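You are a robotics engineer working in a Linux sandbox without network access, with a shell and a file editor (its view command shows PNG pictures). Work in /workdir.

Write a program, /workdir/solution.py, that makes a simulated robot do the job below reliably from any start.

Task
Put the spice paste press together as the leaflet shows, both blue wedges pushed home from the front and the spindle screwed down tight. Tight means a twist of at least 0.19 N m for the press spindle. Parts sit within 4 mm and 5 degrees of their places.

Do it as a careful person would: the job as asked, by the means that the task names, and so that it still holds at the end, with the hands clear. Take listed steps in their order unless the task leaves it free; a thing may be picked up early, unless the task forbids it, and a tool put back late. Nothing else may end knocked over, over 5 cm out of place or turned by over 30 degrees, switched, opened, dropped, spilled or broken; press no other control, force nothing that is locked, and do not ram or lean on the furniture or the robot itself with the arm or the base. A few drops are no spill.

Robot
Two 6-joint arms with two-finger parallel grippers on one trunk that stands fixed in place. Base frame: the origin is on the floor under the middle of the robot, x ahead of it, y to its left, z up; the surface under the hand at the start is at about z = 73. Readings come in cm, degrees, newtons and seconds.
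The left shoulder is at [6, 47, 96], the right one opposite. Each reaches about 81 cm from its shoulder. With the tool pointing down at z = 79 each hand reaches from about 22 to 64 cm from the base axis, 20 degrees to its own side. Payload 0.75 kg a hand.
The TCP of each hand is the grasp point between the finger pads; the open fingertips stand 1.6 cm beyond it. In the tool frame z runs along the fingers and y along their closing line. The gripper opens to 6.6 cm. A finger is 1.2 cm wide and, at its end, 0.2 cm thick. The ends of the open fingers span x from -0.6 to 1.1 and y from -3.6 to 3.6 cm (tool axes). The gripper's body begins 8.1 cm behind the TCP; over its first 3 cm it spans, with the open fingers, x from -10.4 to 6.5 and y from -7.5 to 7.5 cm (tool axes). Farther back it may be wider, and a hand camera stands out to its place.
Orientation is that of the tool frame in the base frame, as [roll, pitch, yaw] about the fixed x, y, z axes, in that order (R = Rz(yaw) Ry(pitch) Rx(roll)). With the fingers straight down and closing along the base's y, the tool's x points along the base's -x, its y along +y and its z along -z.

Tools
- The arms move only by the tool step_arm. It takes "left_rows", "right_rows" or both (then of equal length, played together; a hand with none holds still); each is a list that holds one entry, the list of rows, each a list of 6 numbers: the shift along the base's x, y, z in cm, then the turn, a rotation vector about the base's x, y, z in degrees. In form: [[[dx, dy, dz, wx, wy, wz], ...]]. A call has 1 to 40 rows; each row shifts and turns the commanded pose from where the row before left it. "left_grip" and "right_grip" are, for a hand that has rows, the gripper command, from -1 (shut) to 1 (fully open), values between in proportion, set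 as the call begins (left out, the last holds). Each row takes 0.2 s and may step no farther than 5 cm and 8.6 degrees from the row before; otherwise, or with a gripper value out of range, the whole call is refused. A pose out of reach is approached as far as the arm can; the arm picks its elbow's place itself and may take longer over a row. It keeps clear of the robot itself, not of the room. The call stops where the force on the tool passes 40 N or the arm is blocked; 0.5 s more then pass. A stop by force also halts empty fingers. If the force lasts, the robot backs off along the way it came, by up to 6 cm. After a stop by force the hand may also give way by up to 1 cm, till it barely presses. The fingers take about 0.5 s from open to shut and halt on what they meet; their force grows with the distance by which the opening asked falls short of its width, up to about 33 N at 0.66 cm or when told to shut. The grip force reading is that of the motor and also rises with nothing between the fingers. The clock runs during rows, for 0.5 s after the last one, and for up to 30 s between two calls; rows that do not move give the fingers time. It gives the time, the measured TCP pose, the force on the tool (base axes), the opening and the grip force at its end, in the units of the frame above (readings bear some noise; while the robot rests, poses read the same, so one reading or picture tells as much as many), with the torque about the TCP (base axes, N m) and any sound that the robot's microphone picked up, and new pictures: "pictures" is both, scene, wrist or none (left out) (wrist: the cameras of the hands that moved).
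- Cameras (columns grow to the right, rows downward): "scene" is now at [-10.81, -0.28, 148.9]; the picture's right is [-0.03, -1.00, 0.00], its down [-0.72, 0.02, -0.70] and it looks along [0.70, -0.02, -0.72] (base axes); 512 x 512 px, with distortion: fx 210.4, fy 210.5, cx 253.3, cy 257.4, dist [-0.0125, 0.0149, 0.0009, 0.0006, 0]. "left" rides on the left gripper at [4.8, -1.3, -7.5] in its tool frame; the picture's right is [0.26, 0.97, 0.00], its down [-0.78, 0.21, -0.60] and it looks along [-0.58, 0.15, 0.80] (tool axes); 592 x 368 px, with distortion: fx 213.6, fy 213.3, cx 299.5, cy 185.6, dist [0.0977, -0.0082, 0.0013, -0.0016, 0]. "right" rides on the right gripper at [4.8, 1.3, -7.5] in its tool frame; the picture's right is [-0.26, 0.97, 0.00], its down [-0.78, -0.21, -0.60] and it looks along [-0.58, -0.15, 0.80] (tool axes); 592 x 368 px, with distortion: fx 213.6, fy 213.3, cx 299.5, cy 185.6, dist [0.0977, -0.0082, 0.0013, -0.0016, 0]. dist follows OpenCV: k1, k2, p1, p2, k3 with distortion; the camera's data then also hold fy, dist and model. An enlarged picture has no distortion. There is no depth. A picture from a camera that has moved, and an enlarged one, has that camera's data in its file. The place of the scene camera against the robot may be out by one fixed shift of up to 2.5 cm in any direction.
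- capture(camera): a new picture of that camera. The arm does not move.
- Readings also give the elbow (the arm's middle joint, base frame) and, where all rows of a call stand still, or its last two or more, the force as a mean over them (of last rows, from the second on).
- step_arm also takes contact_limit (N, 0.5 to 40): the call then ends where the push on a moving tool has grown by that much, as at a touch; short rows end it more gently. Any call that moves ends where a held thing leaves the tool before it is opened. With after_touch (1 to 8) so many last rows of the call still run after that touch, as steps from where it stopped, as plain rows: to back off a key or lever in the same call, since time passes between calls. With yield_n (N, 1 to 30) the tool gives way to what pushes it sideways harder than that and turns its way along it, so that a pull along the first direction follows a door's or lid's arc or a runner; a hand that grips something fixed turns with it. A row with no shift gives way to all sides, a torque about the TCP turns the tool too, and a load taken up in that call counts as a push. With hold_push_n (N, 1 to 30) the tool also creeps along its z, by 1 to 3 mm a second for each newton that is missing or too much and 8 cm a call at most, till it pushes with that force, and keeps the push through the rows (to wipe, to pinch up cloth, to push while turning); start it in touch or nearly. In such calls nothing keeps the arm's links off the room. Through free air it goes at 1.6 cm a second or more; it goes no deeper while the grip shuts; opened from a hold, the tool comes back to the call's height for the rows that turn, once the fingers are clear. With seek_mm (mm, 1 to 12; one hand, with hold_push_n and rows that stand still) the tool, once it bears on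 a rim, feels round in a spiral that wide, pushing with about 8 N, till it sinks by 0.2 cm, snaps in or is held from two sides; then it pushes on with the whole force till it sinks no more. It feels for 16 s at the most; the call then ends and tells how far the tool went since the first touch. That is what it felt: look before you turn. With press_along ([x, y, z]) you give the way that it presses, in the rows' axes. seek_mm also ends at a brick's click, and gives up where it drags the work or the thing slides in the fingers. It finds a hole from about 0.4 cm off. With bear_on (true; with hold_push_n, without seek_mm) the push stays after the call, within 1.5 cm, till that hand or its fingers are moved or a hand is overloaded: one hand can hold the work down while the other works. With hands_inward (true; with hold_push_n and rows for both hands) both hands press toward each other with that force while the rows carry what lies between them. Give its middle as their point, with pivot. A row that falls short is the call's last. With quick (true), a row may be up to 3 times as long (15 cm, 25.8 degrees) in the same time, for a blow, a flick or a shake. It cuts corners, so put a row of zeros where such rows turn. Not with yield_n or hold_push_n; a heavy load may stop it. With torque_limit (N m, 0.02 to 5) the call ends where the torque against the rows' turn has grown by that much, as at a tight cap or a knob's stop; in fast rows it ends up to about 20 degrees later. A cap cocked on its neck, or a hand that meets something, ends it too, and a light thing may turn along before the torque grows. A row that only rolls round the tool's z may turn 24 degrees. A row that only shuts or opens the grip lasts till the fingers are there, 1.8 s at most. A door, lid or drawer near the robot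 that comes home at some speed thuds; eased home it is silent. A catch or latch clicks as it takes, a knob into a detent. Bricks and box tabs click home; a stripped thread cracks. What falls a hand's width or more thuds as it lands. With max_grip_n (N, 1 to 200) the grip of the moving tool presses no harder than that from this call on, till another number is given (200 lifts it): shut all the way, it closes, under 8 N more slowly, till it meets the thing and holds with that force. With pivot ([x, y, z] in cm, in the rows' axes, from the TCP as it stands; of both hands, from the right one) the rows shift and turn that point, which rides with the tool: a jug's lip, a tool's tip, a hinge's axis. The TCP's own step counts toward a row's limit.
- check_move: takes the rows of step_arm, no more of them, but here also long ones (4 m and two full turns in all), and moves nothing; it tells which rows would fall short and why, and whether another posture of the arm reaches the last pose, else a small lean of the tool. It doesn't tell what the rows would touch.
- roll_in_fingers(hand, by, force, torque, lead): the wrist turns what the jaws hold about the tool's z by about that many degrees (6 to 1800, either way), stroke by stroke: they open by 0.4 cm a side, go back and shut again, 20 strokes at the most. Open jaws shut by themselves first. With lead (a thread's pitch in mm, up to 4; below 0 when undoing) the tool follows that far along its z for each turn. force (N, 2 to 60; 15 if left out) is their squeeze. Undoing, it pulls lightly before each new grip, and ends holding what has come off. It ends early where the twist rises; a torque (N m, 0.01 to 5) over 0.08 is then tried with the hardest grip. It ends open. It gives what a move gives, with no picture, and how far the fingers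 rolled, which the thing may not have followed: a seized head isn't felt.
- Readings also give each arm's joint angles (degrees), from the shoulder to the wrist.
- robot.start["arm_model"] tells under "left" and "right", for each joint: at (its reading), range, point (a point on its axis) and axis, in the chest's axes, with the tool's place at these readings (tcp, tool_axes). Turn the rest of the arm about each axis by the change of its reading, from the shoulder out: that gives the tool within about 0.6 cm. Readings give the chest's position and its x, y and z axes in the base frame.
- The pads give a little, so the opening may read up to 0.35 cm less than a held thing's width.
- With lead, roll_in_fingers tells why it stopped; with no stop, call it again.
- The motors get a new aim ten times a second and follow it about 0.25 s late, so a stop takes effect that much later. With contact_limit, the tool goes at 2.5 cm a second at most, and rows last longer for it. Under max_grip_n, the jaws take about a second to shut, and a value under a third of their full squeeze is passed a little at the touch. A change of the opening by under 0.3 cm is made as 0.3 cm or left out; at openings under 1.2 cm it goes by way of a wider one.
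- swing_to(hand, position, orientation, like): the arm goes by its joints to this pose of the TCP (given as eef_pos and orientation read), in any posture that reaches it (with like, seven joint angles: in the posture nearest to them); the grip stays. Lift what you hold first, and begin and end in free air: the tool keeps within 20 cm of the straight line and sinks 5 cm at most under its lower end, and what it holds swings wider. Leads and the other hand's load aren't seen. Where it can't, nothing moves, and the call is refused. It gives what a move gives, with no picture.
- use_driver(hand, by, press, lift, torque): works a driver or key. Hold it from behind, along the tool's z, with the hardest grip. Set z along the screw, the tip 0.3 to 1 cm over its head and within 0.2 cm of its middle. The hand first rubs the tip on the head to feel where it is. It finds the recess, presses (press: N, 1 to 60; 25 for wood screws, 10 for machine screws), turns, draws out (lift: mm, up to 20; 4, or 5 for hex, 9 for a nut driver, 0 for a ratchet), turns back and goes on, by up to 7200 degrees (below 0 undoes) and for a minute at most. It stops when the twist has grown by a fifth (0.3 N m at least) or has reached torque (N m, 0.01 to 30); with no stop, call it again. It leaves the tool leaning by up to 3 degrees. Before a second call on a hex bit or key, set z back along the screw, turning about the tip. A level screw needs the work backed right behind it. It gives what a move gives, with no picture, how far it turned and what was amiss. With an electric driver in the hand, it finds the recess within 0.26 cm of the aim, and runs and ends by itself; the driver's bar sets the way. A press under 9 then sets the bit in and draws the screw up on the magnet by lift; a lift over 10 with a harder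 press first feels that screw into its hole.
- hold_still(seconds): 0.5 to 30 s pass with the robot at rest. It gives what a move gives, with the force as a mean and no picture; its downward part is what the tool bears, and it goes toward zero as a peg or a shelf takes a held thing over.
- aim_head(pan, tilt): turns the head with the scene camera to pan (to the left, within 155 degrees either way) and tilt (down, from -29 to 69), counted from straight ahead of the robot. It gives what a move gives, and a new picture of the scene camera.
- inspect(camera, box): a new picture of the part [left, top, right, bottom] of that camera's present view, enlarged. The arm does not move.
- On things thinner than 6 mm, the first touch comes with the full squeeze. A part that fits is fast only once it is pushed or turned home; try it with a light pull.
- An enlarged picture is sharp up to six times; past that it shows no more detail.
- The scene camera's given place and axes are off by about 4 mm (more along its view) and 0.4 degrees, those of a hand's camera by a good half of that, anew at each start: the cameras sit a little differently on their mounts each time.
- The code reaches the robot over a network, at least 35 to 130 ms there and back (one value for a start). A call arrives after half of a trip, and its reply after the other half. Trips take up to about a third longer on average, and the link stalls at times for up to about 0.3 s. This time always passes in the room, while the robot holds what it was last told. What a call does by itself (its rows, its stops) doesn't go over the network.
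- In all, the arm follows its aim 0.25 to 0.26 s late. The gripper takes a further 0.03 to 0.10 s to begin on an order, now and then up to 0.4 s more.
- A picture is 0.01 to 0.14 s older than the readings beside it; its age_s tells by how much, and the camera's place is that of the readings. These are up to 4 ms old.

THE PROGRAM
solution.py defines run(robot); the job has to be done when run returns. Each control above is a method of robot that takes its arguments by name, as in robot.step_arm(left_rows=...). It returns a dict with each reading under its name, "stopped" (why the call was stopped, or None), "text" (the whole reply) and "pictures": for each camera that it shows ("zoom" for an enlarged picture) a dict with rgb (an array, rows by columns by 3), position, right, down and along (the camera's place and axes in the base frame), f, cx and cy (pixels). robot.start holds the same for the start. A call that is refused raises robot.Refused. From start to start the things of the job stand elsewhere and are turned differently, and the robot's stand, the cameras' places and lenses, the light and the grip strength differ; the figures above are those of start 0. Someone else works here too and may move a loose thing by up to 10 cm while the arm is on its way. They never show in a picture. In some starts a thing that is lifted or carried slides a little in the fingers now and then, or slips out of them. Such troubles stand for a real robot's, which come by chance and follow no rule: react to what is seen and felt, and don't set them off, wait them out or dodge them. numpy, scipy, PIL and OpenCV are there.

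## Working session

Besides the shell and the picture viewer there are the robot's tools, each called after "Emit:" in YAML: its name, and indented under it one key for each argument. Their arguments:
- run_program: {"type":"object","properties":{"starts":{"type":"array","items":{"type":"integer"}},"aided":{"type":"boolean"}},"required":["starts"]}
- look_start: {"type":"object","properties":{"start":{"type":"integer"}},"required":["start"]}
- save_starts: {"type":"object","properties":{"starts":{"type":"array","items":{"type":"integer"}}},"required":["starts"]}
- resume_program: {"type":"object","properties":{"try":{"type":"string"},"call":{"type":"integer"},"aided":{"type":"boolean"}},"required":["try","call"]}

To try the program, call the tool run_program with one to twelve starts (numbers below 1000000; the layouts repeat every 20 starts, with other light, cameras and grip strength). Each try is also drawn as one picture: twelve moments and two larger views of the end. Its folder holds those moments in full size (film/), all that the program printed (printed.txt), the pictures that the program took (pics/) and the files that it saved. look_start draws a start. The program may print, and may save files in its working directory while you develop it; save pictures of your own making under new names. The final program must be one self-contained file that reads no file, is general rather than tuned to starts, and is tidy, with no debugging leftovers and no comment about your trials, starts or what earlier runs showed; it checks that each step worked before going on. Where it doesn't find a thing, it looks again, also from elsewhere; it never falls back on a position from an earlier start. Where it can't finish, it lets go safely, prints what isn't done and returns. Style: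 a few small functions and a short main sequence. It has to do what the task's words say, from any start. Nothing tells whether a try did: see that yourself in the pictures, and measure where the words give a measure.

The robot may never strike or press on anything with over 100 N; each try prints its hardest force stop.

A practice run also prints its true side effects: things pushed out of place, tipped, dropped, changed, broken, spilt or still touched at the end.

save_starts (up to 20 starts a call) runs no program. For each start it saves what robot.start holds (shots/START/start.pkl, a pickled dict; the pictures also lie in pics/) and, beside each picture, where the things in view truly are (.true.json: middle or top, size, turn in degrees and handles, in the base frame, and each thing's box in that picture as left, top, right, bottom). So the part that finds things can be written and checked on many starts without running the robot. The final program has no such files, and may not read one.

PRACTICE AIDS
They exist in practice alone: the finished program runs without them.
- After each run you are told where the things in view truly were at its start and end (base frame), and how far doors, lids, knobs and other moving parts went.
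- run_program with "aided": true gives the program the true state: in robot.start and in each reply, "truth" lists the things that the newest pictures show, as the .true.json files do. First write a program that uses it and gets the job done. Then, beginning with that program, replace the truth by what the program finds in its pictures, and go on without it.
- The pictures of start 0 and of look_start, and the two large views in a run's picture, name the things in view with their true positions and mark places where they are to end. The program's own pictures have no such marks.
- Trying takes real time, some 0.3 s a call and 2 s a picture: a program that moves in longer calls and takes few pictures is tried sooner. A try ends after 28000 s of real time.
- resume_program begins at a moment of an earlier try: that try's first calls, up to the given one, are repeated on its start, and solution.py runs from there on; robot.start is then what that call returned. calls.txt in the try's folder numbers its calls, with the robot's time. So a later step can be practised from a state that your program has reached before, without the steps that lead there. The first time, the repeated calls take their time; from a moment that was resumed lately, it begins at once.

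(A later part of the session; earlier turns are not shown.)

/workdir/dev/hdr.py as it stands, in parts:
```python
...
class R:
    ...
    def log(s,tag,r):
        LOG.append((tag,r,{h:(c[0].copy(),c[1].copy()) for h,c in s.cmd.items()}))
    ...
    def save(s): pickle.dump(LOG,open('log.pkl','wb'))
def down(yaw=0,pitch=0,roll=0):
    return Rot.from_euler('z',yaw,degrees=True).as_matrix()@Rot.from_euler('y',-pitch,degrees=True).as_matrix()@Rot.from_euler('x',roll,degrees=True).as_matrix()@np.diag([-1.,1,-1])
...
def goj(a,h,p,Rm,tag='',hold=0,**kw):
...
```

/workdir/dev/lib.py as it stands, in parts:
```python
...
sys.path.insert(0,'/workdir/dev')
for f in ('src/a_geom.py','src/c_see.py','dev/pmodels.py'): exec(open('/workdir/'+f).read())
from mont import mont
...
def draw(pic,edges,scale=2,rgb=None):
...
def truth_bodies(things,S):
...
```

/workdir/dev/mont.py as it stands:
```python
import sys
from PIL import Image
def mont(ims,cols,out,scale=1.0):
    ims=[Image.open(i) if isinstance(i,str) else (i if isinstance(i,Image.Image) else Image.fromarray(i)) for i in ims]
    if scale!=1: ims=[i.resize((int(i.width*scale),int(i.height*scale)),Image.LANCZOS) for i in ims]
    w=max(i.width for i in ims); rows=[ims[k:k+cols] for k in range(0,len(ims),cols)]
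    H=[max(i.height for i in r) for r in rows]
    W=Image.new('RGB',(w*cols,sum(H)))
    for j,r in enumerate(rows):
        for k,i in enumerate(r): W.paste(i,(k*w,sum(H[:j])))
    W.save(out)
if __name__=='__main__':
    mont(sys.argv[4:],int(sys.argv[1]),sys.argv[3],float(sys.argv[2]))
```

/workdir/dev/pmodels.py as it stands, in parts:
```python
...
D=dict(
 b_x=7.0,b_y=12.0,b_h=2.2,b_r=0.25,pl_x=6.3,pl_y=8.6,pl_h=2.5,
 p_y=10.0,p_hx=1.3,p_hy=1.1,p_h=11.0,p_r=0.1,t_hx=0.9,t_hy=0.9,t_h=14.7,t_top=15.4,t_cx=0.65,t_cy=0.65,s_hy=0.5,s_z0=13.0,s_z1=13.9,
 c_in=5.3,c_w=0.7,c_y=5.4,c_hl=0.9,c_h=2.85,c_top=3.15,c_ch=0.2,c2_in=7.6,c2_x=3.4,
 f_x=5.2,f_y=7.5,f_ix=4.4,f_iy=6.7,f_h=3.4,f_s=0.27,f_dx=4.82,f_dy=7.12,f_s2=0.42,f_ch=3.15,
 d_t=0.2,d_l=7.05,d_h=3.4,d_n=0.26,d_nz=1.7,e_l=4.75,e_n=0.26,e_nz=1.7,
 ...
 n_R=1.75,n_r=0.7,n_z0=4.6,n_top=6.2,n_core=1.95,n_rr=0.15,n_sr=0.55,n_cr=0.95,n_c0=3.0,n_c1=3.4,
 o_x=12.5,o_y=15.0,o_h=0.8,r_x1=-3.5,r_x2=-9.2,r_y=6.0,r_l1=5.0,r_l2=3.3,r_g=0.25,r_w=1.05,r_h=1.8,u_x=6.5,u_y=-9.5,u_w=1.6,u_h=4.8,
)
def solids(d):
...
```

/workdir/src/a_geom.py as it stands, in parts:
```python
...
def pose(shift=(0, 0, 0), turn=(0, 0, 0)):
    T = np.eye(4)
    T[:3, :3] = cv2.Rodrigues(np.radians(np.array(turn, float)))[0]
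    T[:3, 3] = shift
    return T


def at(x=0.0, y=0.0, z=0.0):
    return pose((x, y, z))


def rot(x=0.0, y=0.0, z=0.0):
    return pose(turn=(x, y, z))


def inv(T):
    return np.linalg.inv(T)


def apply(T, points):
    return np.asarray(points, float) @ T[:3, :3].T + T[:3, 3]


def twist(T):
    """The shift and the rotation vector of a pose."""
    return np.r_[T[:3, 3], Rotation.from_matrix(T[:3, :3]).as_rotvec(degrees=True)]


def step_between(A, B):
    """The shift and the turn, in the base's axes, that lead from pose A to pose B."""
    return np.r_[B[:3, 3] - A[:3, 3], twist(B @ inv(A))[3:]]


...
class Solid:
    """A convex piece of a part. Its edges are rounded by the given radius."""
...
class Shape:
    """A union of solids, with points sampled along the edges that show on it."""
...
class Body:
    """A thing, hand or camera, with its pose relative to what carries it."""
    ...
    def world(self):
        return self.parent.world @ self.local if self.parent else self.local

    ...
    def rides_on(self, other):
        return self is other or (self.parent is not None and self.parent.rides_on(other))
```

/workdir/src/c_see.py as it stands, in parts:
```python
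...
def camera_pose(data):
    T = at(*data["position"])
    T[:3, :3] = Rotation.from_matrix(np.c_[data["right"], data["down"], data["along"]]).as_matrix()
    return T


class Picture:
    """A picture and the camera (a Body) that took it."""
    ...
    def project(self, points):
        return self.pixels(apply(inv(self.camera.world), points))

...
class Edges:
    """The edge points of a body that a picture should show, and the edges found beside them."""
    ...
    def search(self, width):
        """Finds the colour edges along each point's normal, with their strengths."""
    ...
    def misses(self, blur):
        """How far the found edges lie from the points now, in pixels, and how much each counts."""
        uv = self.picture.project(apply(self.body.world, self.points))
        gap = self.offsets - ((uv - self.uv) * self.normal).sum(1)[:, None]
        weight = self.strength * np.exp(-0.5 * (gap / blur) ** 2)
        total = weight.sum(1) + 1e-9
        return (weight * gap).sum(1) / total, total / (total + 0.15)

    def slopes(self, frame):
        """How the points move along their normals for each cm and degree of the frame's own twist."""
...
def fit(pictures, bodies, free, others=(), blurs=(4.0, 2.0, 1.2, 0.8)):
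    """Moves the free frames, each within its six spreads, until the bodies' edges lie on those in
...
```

View /tmp/a.png

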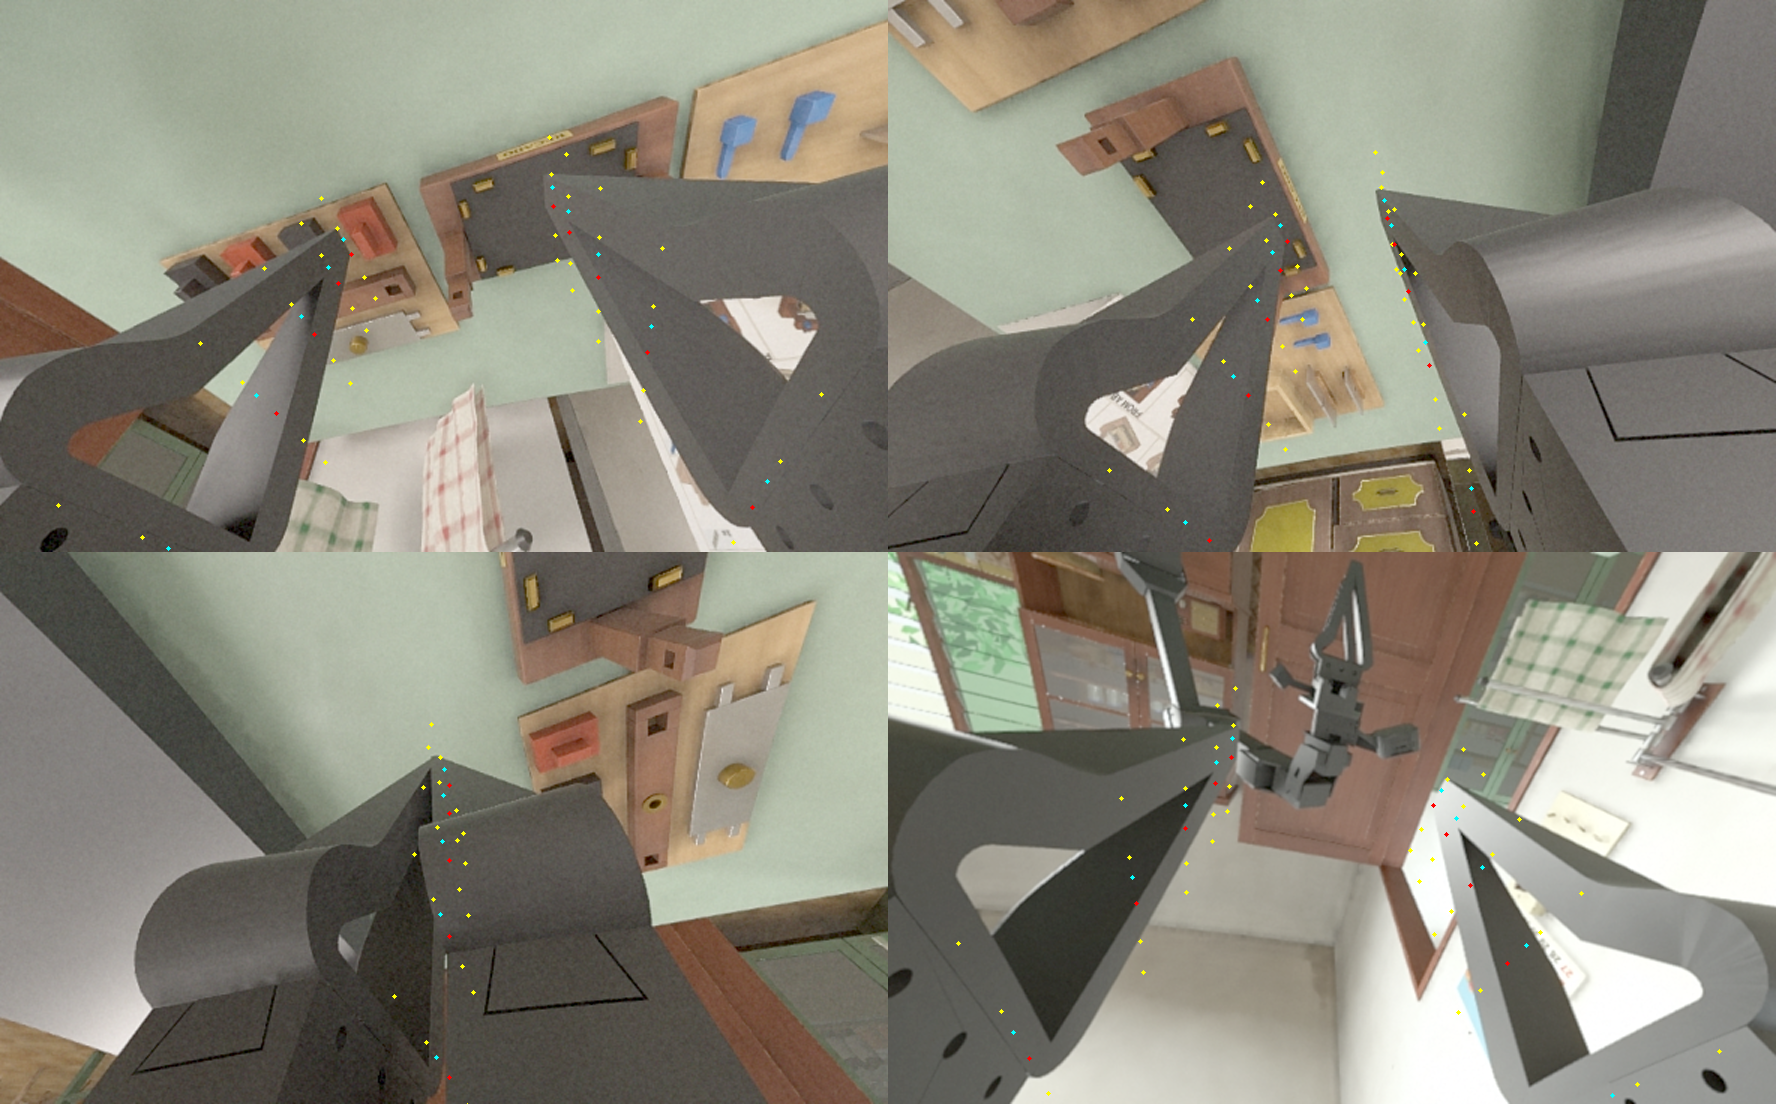

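```bash
cd /workdir; cat > /tmp/t.py <<'EOF'
exec(open('/workdir/dev/lib.py').read())
L=pickle.load(open('runs/005_start0/log.pkl','rb'))
r=[r for t,r,c in L if t=='g0'][0]; d=r['pictures']['right']
M=pose((4.77,1.28,-7.52),(-25.7,-33.3,100.8))
K=np.array([[d['f'],0,d['cx']],[0,d['fy'],d['cy']],[0,0,1]])
def ray(uv):
    xy=cv2.undistortPoints(np.array([[uv]],float)/1.5,K,d['dist'])[0,0]; return M[:3,:3]@np.r_[xy,1]
def hit(uv,y):
    v=ray(uv); return M[:3,3]+v*(y-M[1,3])/v[1]
for uv in [(333,229),(350,253),(215,305),(130,340),(60,352),(10,390),(0,420),(15,470),(282,535),(321,280),(70,440),(250,540)]: print('L',hit(uv,-3.3))
for uv in [(544,176),(546,205),(700,215),(790,198),(850,240),(865,310),(725,510),(568,228),(817,318),(747,487)]: print('R',hit(uv,3.3))
print('half')
for uv in [(1378-888,190),(1381-888,215),(1440-888,252),(1468-888,241),(1505-888,290),(1520-888,375),(1500-888,520)]: print('R',hit(uv,1.65))
EOF
python3 /tmp/t.py
```

```text
L [ 1.16 -3.3   1.27]
L [ 0.13 -3.3   1.49]
L [ 2.27 -3.3  -3.4 ]
L [ 2.73 -3.3  -4.55]
L [ 3.09 -3.3  -5.02]
L [ 3.09 -3.3  -5.46]
L [ 2.95 -3.3  -5.66]
L [ 2.55 -3.3  -5.91]
L [-1.34 -3.3  -5.39]
L [ 0.65 -3.3  -0.65]
L [ 2.4  -3.3  -5.58]
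L [-0.63 -3.3  -5.63]
R [0.55 3.3  2.76]
R [-0.48  3.3   2.8 ]
R [ 2.71  3.3  -4.48]
R [ 3.22  3.3  -5.27]
R [ 3.13  3.3  -5.7 ]
R [ 2.78  3.3  -5.94]
R [-0.72  3.3  -5.78]
R [0.03 3.3  0.21]
R [ 2.53  3.3  -5.75]
R [ 0.14  3.3  -5.87]
half
R [-0.71  1.65  5.85]
R [-3.6   1.65  9.3 ]
R [ 3.49  1.65 -5.69]
R [ 3.93  1.65 -6.28]
R [ 3.96  1.65 -6.66]
R [ 3.68  1.65 -6.8 ]
R [ 1.96  1.65 -6.66]
```

```bash
cd /workdir; python3 - <<'EOF'
s=open('dev/pmodels.py').read()
s=s.replace("b_h=2.2,b_r=0.25,pl_x=6.3,pl_y=8.6,pl_h=2.5","b_h=3.0,b_r=0.25,pl_x=6.4,pl_y=8.5,pl_h=3.3").replace("c_h=2.85,c_top=3.15","c_h=3.7,c_top=4.0").replace("p_h=11.0","p_h=11.2").replace("s_z0=13.0,s_z1=13.9","s_z0=13.2,s_z1=14.0")
s=s.replace(" o_x=12.5"," g_x0=-0.25,g_x1=0.85,g_t=0.15,g_z=1.6,g_X0=-0.8,g_X1=2.2,g_T=1.5,g_y=0.0,g_Y=0.0,\n o_x=12.5")
s=s.replace("    return M","""    for n,k in (('finger+',1),('finger-',-1)):
        M[n]=[Solid([(x,k*y,g.g_z) for x in (g.g_x0,g.g_x1) for y in (g.g_y,g.g_t)]+[(x,k*y,-3.0) for x in (g.g_X0,g.g_X1) for y in (g.g_Y,g.g_T)],'grey'),
          Solid([(x,k*y,-3.0) for x in (g.g_X0,g.g_X1) for y in (0,g.g_T)]+[(x,k*y,z) for x in (-1.1,3.2) for y in (0,2.3) for z in (-4.8,-6)],None),
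          Solid([(x,k*y,z) for x in (-1.1,2.6) for y in (0,2.3) for z in (-6,-9)],None)]
    return M""")
open('dev/pmodels.py','w').write(s)
EOF
cat >> dev/lib.py <<'EOF'
def tool(r,h):
    T=at(*r[h+'_eef_pos']); T[:3,:3]=Rotation.from_euler('xyz',r[h+'_orientation'],degrees=True).as_matrix(); return T
def bundle(groups,D,prior,blurs,D0=None):
    """groups: list of (pictures,bodies,others,free{frame:sigma}); bodies have .key (shape name)"""
    keys=[k for k in prior]; D0=D0 or dict(D)
    frames={}
    for g in groups: frames.update(g[3])
    begin={f:getattr(f,'begin',f.local) for f in frames}
    for f in frames: f.begin=begin[f]
    idx={f:len(keys)+6*i for i,f in enumerate(frames)}; n=len(keys)+6*len(frames)
    pr=1/np.maximum(np.r_[[prior[k] for k in keys],np.concatenate(list(frames.values()))],1e-4)**2
    for blur in blurs:
        M=solids(D); S={k:Shape(v) for k,v in M.items()}
        dP={k:np.zeros((len(S[k].points),3,len(keys))) for k in S}
        for c,k in enumerate(keys):
            M2=solids({**D,k:D[k]+1e-3})
            for nme in S:
                dc=[(b.corners-a.corners)/1e-3 for a,b in zip(M[nme],M2[nme])]
                if any(np.abs(x).max()>1e-6 for x in dc):
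                    dP[nme][:,:,c]=[dc[int(s)][int(i)]*(1-t)+dc[int(s)][int(j)]*t for s,i,j,t in S[nme].source]
        E=[]
        for P,B,O,F in groups:
            for b in B+O: b.shape=S[b.name]
            for p in P:
                for b in B:
                    e=Edges(p,b,B+O)
                    if len(e.points)==0: continue
                    e.search(3*blur); e.fr=[f for f in F if b.rides_on(f)!=p.camera.rides_on(f)]
                    g=Body('tmp',None,np.eye(4),b); par=b.rides_on
                    w=apply(b.world,e.points); uv=p.project(w)
                    grad=np.stack([((p.project(w+0.01*a)-uv)*e.normal).sum(1)/0.01 for a in b.world[:3,:3].T],1)
                    e.dP=dP[b.name][e.index]
                    e.J=np.hstack([np.einsum('ni,nik->nk',grad,e.dP)]+[e.slopes(f) for f in e.fr])
                    e.cols=np.r_[np.arange(len(keys)),[idx[f]+i for f in e.fr for i in range(6)]].astype(int)
                    E.append(e)
        for it in range(6):
            A=np.diag(pr); b=-pr*np.r_[[D[k]-D0[k] for k in keys],np.concatenate([twist(inv(begin[f])@f.local) for f in frames])]
            for e in E:
                m,w=e.misses(blur); W=e.J.T*w/(1.5*blur)**2
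                A[np.ix_(e.cols,e.cols)]+=W@e.J; b[e.cols]+=W@m
            x=np.linalg.solve(A,b)
            for c,k in enumerate(keys): D[k]+=x[c]
            for e in E: e.points=e.points+e.dP@x[:len(keys)]
            for f in frames: f.local=f.local@pose(x[idx[f]:idx[f]+3],x[idx[f]+3:idx[f]+6])
        print('blur',blur,'match',np.mean(np.concatenate([e.misses(.8)[1] for e in E])).round(3),flush=True)
    sd=np.sqrt(np.diag(np.linalg.inv(A)))
    return E,dict(zip(keys,sd))
EOF
cat > /tmp/t.py <<'EOF'
exec(open('/workdir/dev/lib.py').read())
G=[];cams=[]
for s in range(20):
    r=pickle.load(open(f'shots/{s}/start.pkl','rb'))
    for h in ('left','right'):
        d=r['pictures'][h]; cam=Body('c',None,inv(tool(r,h))@camera_pose(d)); cams.append(cam)
        G.append(([Picture(d,cam)],[Body('finger+',None,at(y=3.3)),Body('finger-',None,at(y=-3.3))],[],{cam:[.2,.2,.2,.25,.25,.25]}))
pr={k:0.3 for k in D if k.startswith('g_')}; pr['g_y']=pr['g_Y']=0.001; pr['g_z']=0.1
E,sd=bundle(G,D,pr,(6,4,2,1.2,.8))
print({k:(round(D[k],2),round(sd[k],2)) for k in pr})
e=np.array([step_between(c.begin,c.local) for c in cams]); print(e.mean(0),e.std(0)); print(e[:6])
mont([draw(g[0][0],E,1.5,255*(g[0][0].rgb/255)**.6) for g in G[:4]],2,'/tmp/a.png')
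EOF
python3 /tmp/t.py
```

```text
blur 6 match 0.479
blur 4 match 0.579
blur 2 match 0.707
blur 1.2 match 0.684
blur 0.8 match 0.782
{'g_x0': (np.float64(0.08), np.float64(0.04)), 'g_x1': (np.float64(1.04), np.float64(0.03)), 'g_t': (np.float64(-0.15), np.float64(0.01)), 'g_z': (np.float64(1.23), np.float64(0.04)), 'g_X0': (np.float64(-0.92), np.float64(0.03)), 'g_X1': (np.float64(2.4), np.float64(0.03)), 'g_T': (np.float64(0.0), np.float64(0.01)), 'g_y': (np.float64(-0.0), np.float64(0.0)), 'g_Y': (np.float64(0.0), np.float64(0.0))}
[-0.01  0.05  0.01 -0.03  0.    0.  ] [0.15 0.19 0.25 0.48 0.15 0.56]
[[-0.08  0.   -0.3   0.27  0.05 -0.25]
 [-0.05  0.05 -0.25 -0.59 -0.13  0.7 ]
 [-0.01  0.21 -0.06  0.53 -0.04 -0.64]
 [ 0.17  0.24 -0.32 -0.42 -0.15  0.3 ]
 [ 0.18  0.15  0.12  0.52  0.11 -0.71]
 [ 0.02 -0.02  0.02 -0.66  0.24  0.71]]
```

View /tmp/a.png

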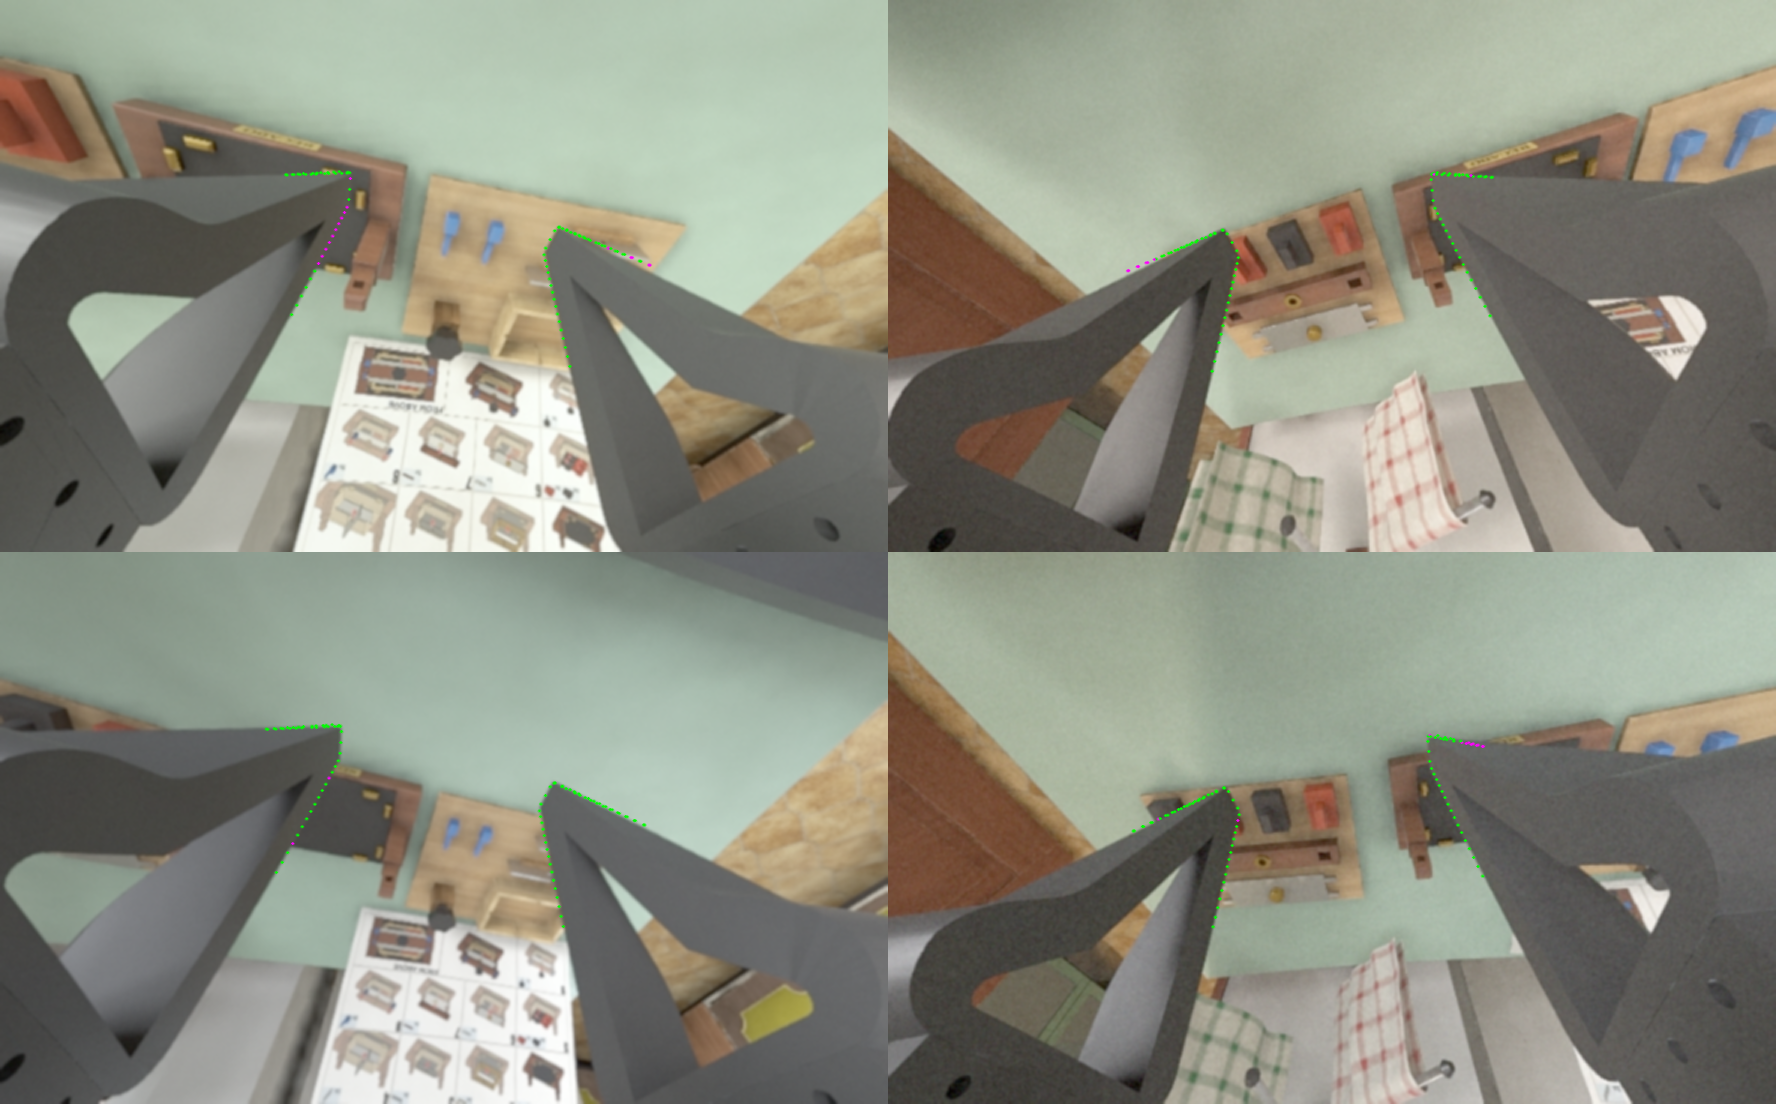

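```bash
cd /workdir; sed -i 's/g_x0=-0.25,g_x1=0.85,g_t=0.15,g_z=1.6,g_X0=-0.8,g_X1=2.2,g_T=1.5/g_x0=-0.1,g_x1=1.0,g_t=0.15,g_z=1.6,g_X0=-0.9,g_X1=2.25,g_T=1.4/' dev/pmodels.py
cat > /tmp/ba.py <<'EOF'
exec(open('/workdir/dev/lib.py').read())
import os
if os.path.exists('dev/D.json'): D.update(json.load(open('dev/D.json')))
S={k:Shape(v) for k,v in solids(D).items()}
G=[]
def objfree(B): return {b:[.03,.03,.02 if b.name!='wedge' else .05,.01,.01 if b.name!='wedge' else 2,.2] for b in B if b.name not in('base',)}
for s in range(0,10,2):
    V=pickle.load(open(f'runs/004_start{s}/views.pkl','rb'))
    B=truth_bodies(V[0]['truth'],S)
    cam=Body('cam',None,camera_pose(V[2]['pictures']['zoom']))
    P=[Picture(v['pictures']['zoom'],cam) for v in V[2:]]
    F={cam:[2,2,2,.5,.5,.5]}
    fit(P,B,F,blurs=(12,8,4,2))
    G.append((P,B,[],{**F,**objfree(B)}))
L=pickle.load(open('runs/008_start12/log.pkl','rb'))
B=truth_bodies(json.load(open('shots/12/pics/000_scene.true.json'))['things'],S); OF=objfree(B)
W=[]
for i,(t,r,c) in enumerate(L):
    for h in('left','right'):
        if t not in('start','') and h in r.get('pictures',{}):
            d=r['pictures'][h]; hand=Body('hand',None,tool(r,h)); cam=Body('cam',None,inv(hand.local)@camera_pose(d),hand)
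            O=[Body('finger+',S['finger+'],at(y=3.3),hand,.35),Body('finger-',S['finger-'],at(y=-3.3),hand,.35)]
            P=[Picture(d,cam)]
            for t2,r2,_ in L[i+1:i+3]:
                if t2!=t+'_z': break
                z=r2['pictures']['zoom']; P.append(Picture(z,Body('z',None,inv(camera_pose(d))@camera_pose(z),cam)))
            T0=hand.local; best=None
            for rx,ry in itertools.product((-3,0,3),(-3,0,3)):
                hand.local=T0@at(z=-15)@rot(rx,ry,0)@at(z=15)
                E,_=fit(P[:1],B,{hand:[1,1,1,3,3,3]},O,blurs=(6,4,2,1.2))
                m=np.mean(np.concatenate([e.misses(.8)[1] for e in E]))
                if best is None or m>best[0]: best=(m,hand.local)
                if m>0.6: break
            hand.local=best[1]
            print(t,round(best[0],2),step_between(T0,hand.local),twist(inv(T0)@hand.local),[twist(p.camera.local).round(2) for p in P[1:2]],flush=True)
            W.append((t,h,r,hand.local))
            G.append((P,B,O,{hand:[1,1,1,3,3,3],**OF}))
pickle.dump(G,open('/tmp/G.pkl','wb'))
EOF
time python3 /tmp/ba.py
```

```text
frame_top 0.65 [-0.29  0.14  0.22  1.66  0.57  1.33] [ 0.26  0.14 -0.26 -1.84  0.54 -1.08] [array([ 0., -0., -0., -0., -0.,  0.])]
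frame_obl 0.61 [-0.24  0.17 -0.16  0.5   1.01  0.36] [ 0.32 -0.08 -0.05  0.12  1.02 -0.6 ] [array([0.  , 0.01, 0.  , 0.  , 0.  , 0.  ])]
ldiv 0.68 [-0.22  0.04 -0.23  0.11  1.06 -0.33] [ 0.29 -0.14  0.05  0.75  0.77 -0.3 ] [array([ 0.,  0., -0., -0.,  0.,  0.])]
sdiv 0.6 [ 0.05 -0.06 -0.06  0.36 -1.3   0.86] [ 0.05 -0.08  0.03 -0.07 -1.11 -1.15] [array([-0.01, -0.  ,  0.01,  0.  , -0.  , -0.  ])]
wedge_top 0.67 [-0.21  0.32  0.29  1.29  0.49  0.78] [ 0.24  0.32 -0.27 -1.2   0.48 -0.92] [array([ 0.,  0.,  0., -0., -0., -0.])]
wedge_side 0.69 [-0.07  0.06 -0.31  0.83  1.21 -0.32] [ 0.28 -0.05  0.15  0.96  0.92 -0.68] [array([ 0.,  0.,  0., -0.,  0.,  0.])]
spin_top 0.69 [-0.31  0.21  0.12  0.83  0.11  1.1 ] [ 0.26  0.21 -0.22 -1.14  0.11 -0.79] [array([-0.,  0., -0., -0., -0., -0.])]
spin_side 0.68 [-0.04 -0.04 -0.51  0.9   1.17 -0.47] [ 0.45 -0.03  0.25  0.83  1.09 -0.72] [array([ 0.,  0.,  0., -0., -0.,  0.])]
post_front 0.65 [-0.28  0.1   0.14 -0.57 -0.88  0.42] [ 0.05  0.1  -0.31 -0.01 -0.89 -0.7 ] [array([-0.  ,  0.01, -0.  ,  0.  , -0.  ,  0.  ])]
post_side 0.65 [-0.01  0.11 -0.38  1.07  1.08 -0.29] [ 0.37 -0.    0.13  0.85  1.06 -0.73] [array([-0.  ,  0.  ,  0.  , -0.  ,  0.  ,  0.01])]
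cleat 0.61 [0.1  0.2  0.05 0.66 0.33 1.19] [-0.08  0.21 -0.01 -1.08  0.44 -0.76] [array([ 0.,  0., -0., -0., -0., -0.])]
blk_top 0.66 [-0.44  0.57 -0.05  0.59 -2.9   1.53] [ 0.44  0.57  0.07 -0.56 -2.89 -1.56] [array([-0.  ,  0.  , -0.  , -0.01,  0.  ,  0.  ])]
blk_front 0.62 [-1.31  1.06 -0.56  0.52  1.12  3.11] [ 1.37  0.84 -0.75 -2.58  1.16 -1.79] [array([0.  , 0.  , 0.01, 0.  , 0.  , 0.01])]
blk_side 0.71 [-0.38 -0.55 -0.73 -2.37 -2.22 -0.41] [ 0.92  0.37  0.06  1.78  2.39 -1.36] [array([ 0.  ,  0.  ,  0.  , -0.  , -0.  , -0.01])]
beam_top 0.68 [-0.48  0.4   0.03 -0.18 -3.15  1.21] [ 0.48  0.41 -0.02  0.21 -3.12 -1.28] [array([ 0.,  0.,  0.,  0.,  0., -0.])]
plate_top 0.78 [-0.75  0.55  0.27 -0.44 -4.03  1.57] [ 0.61  0.56 -0.49 -0.08 -4.   -1.7 ] [array([ 0.,  0.,  0., -0.,  0.,  0.])]
plate_side 0.69 [-0.25 -0.44 -0.63 -1.95 -2.33 -0.95] [ 0.79  0.16  0.05  2.46  1.52 -1.34] [array([ 0.  ,  0.  ,  0.  , -0.  , -0.  , -0.01])]
cleat2 0.68 [-0.99  1.09 -0.15  0.89 -0.7   2.91] [ 0.89  1.1  -0.43 -2.35 -0.73 -1.91] [array([ 0.,  0.,  0., -0.,  0.,  0.])]
real	0m12.004s
user	0m14.919s
sys	0m0.492s
```

```bash
cd /workdir; cat > /tmp/ba2.py <<'EOF'
exec(open('/workdir/dev/lib.py').read())
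import os
if os.path.exists('dev/D.json'): D.update(json.load(open('dev/D.json')))
G=pickle.load(open('/tmp/G.pkl','rb'))
pr={k:0.15 for k in D if not k.startswith('g_') and k not in('b_r','p_r','k_r','w_r','n_rr','k_bx','k_by','q_fh','m_z0','m_ri')}
for k in 'b_x b_y t_top f_x f_y f_h d_l e_l d_h k_x k_y k_top q_x q_l q_top m_x m_y m_top w_x0 w_x3 w_hy w_h n_top o_x o_y o_h'.split(): pr[k]=0.01
E,sd=bundle(G,D,pr,(6,4,3,2,1.5,1.2,1.0))
last=''
for k in pr:
    print(('\n' if k[0]!=last else '')+f'{k}={D[k]:.2f}'+('?' if sd[k]>0.03 else ''),end=' '); last=k[0]
json.dump(D,open('dev/D.json','w'))
pickle.dump(G,open('/tmp/G.pkl','wb'))
Z=[p for g in G[5:] for p in g[0][1:]]
mont([draw(Z[i],E,1) for i in (2,3,4,6,7,8,9,10,11,12,14,15,16,20,21)],3,'/tmp/a.png')
EOF
time python3 /tmp/ba2.py
```

```text
blur 6 match 0.656
blur 4 match 0.688
blur 3 match 0.711
blur 2 match 0.732
blur 1.5 match 0.743
blur 1.2 match 0.747
blur 1.0 match 0.748

b_x=6.95 b_y=11.98 b_h=3.09 
pl_x=6.59 pl_y=8.70 pl_h=3.40 p_y=10.01 p_hx=1.30 p_hy=1.10 p_h=11.21 
t_hx=0.80 t_hy=0.91 t_h=14.77? t_top=15.37 t_cx=0.55 t_cy=0.83 
s_hy=0.45 s_z0=13.12 s_z1=14.02 
c_in=5.30 c_w=0.75 c_y=5.49 c_hl=0.93 c_h=3.54? c_top=4.16 c_ch=-0.03 c2_in=7.59 c2_x=3.69 
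f_x=5.20 f_y=7.50 f_ix=4.39 f_iy=6.70 f_h=3.38 f_s=0.26 f_dx=4.72 f_dy=7.10 f_s2=0.34 f_ch=3.09? 
d_t=0.21 d_l=7.05 d_h=3.39 d_n=0.27 d_nz=1.65 
e_l=4.74 e_n=0.25 e_nz=1.71? 
k_x=2.00 k_y=3.14 k_h=2.14 k_hx=0.59 k_hy=1.59 k_top=4.55 
q_x=3.29 q_y=8.74 q_h=0.71 q_f0=1.43 q_f1=2.40 q_l=10.79 q_br=1.28 q_top=2.27 
m_x=1.99 m_y=12.19 m_h=1.94 m_hx=0.89 m_y0=9.01 m_y1=10.97 m_r=1.31 m_top=2.29 
w_x0=-2.90 w_x1=-0.90 w_hy=0.70 w_h=1.89 w_sy=0.35 w_sh=0.72 w_x2=2.15? w_x3=2.89 w_ty=0.18 w_z0=-0.03? w_z1=0.69 w_sh2=0.71 w_sz=-0.00 
n_R=1.63 n_r=0.78 n_z0=4.63 n_top=6.18 n_core=2.08 n_sr=0.56 n_cr=1.09 n_c0=3.01 n_c1=3.42 
o_x=12.49 o_y=14.98 o_h=0.70 
r_x1=-3.46 r_x2=-9.09 r_y=6.01 r_l1=5.02 r_l2=3.53 r_g=0.19 r_w=1.02 r_h=1.85 
u_x=6.55 u_y=-9.52 u_w=1.77 u_h=4.74 
real	0m40.374s
user	0m53.323s
sys	0m0.574s
```

View /tmp/a.png

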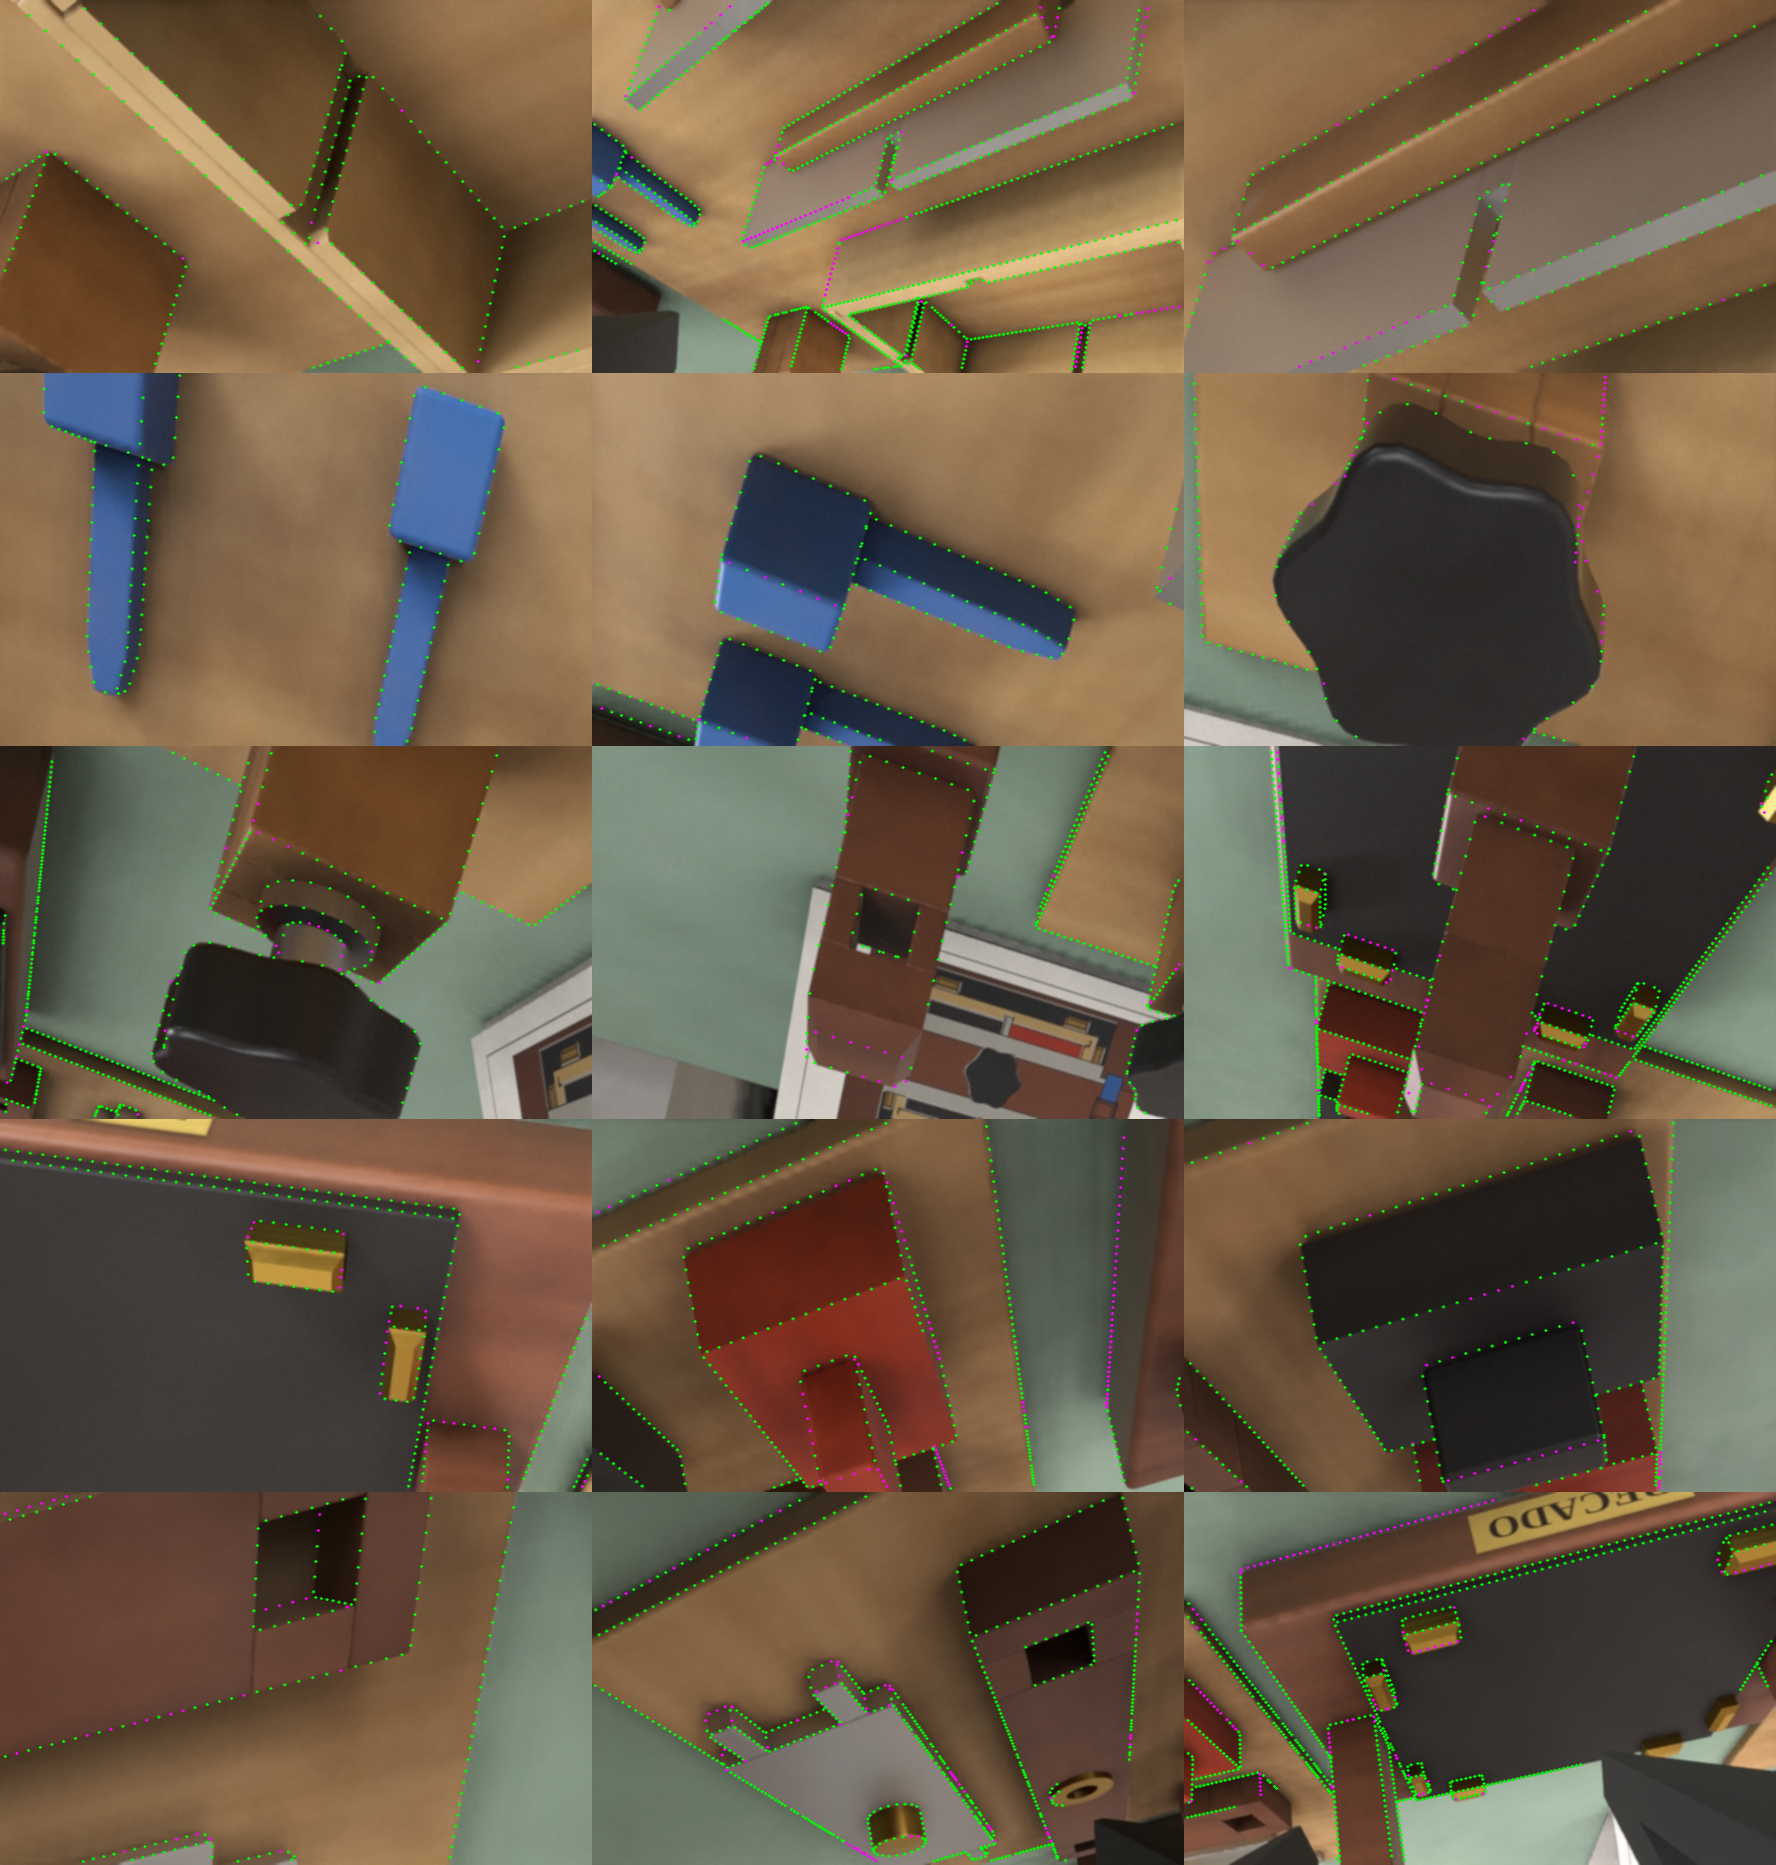

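```bash
cd /workdir; cat > /tmp/ba3.py <<'EOF'
exec(open('/workdir/dev/lib.py').read())
D.update(json.load(open('dev/D.json')))
D.update(c_h=3.8,c_top=4.25,c_ch=0.2,c_w=0.7,c_hl=0.9,t_h=14.65,t_cx=0.55,t_cy=0.65,f_s2=0.4,f_ch=3.2,f_dx=4.8,b_h=3.2,b_r=0.3,b_x=7,b_y=12,o_h=0.8)
G=pickle.load(open('/tmp/G.pkl','rb'))
pr={k:0.1 for k in 'c_h c_top c_ch c_w c_hl c_in c2_in c_y c2_x t_h t_cx t_cy f_s2 f_ch f_dx b_h f_s f_dy'.split()}
E,sd=bundle(G,D,pr,(2,1.5,1.2,1.0,1.0))
print({k:round(float(D[k]),2) for k in pr})
json.dump(D,open('dev/D.json','w'))
Z=[p for g in G[5:] for p in g[0][1:]]
mont([draw(Z[2],E,2)[300:600,400:800],draw(Z[10],E,2)[440:740,350:750],draw(Z[12],E,2)[170:470,450:850],draw(Z[11],E,2)[440:740,350:750]],4,'/tmp/a.png')
EOF
python3 /tmp/ba3.py
cat dev/hdr.py > solution.py; cat >> solution.py <<'EOF'
def run(robot):
    a=R(robot)
    for h,s in (('left',1),('right',-1)):
        goj(a,h,[33,s*30,84],down(-s*20)@ry(0),hold=3)
        for g in (1,0.4,-0.2,-0.7,-1):
            r=goj(a,h,*a.cmd[h],tag='fing',hold=5,grip=g,pictures='wrist')
    goj(a,'right',[25,-45,105],down())
    h='left'
    goj(a,h,[36,3,85],down(-90),hold=3)
    def st(d,tag,n=1,hold=0):
        a.last=robot.step_arm(left_rows=[[list(np.array(d)/n)]*n+[[0]*6]*hold])
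        p,Rm=a.cmd[h]; a.cmd[h]=(p+d[:3],Rot.from_rotvec(d[3:],degrees=True).as_matrix()@Rm); a.log(tag,a.last)
    for k in range(4): st([0]*6,'wait',hold=4)
    for ax in range(6):
        for sg in (1,-1,-1,1):
            for k in range(3):
                d=np.zeros(6); d[ax]=sg*(0.1 if ax<3 else 0.5); st(d,f'ax{ax}')
    a.save()
EOF
```

```text
blur 2 match 0.738
blur 1.5 match 0.738
blur 1.2 match 0.74
blur 1.0 match 0.74
blur 1.0 match 0.74
{'c_h': 3.94, 'c_top': 4.46, 'c_ch': 0.16, 'c_w': 0.75, 'c_hl': 0.95, 'c_in': 5.3, 'c2_in': 7.62, 'c_y': 5.52, 'c2_x': 3.71, 't_h': 14.8, 't_cx': 0.55, 't_cy': 0.74, 'f_s2': 0.34, 'f_ch': 3.12, 'f_dx': 4.73, 'b_h': 3.08, 'f_s': 0.26, 'f_dy': 7.1}
```

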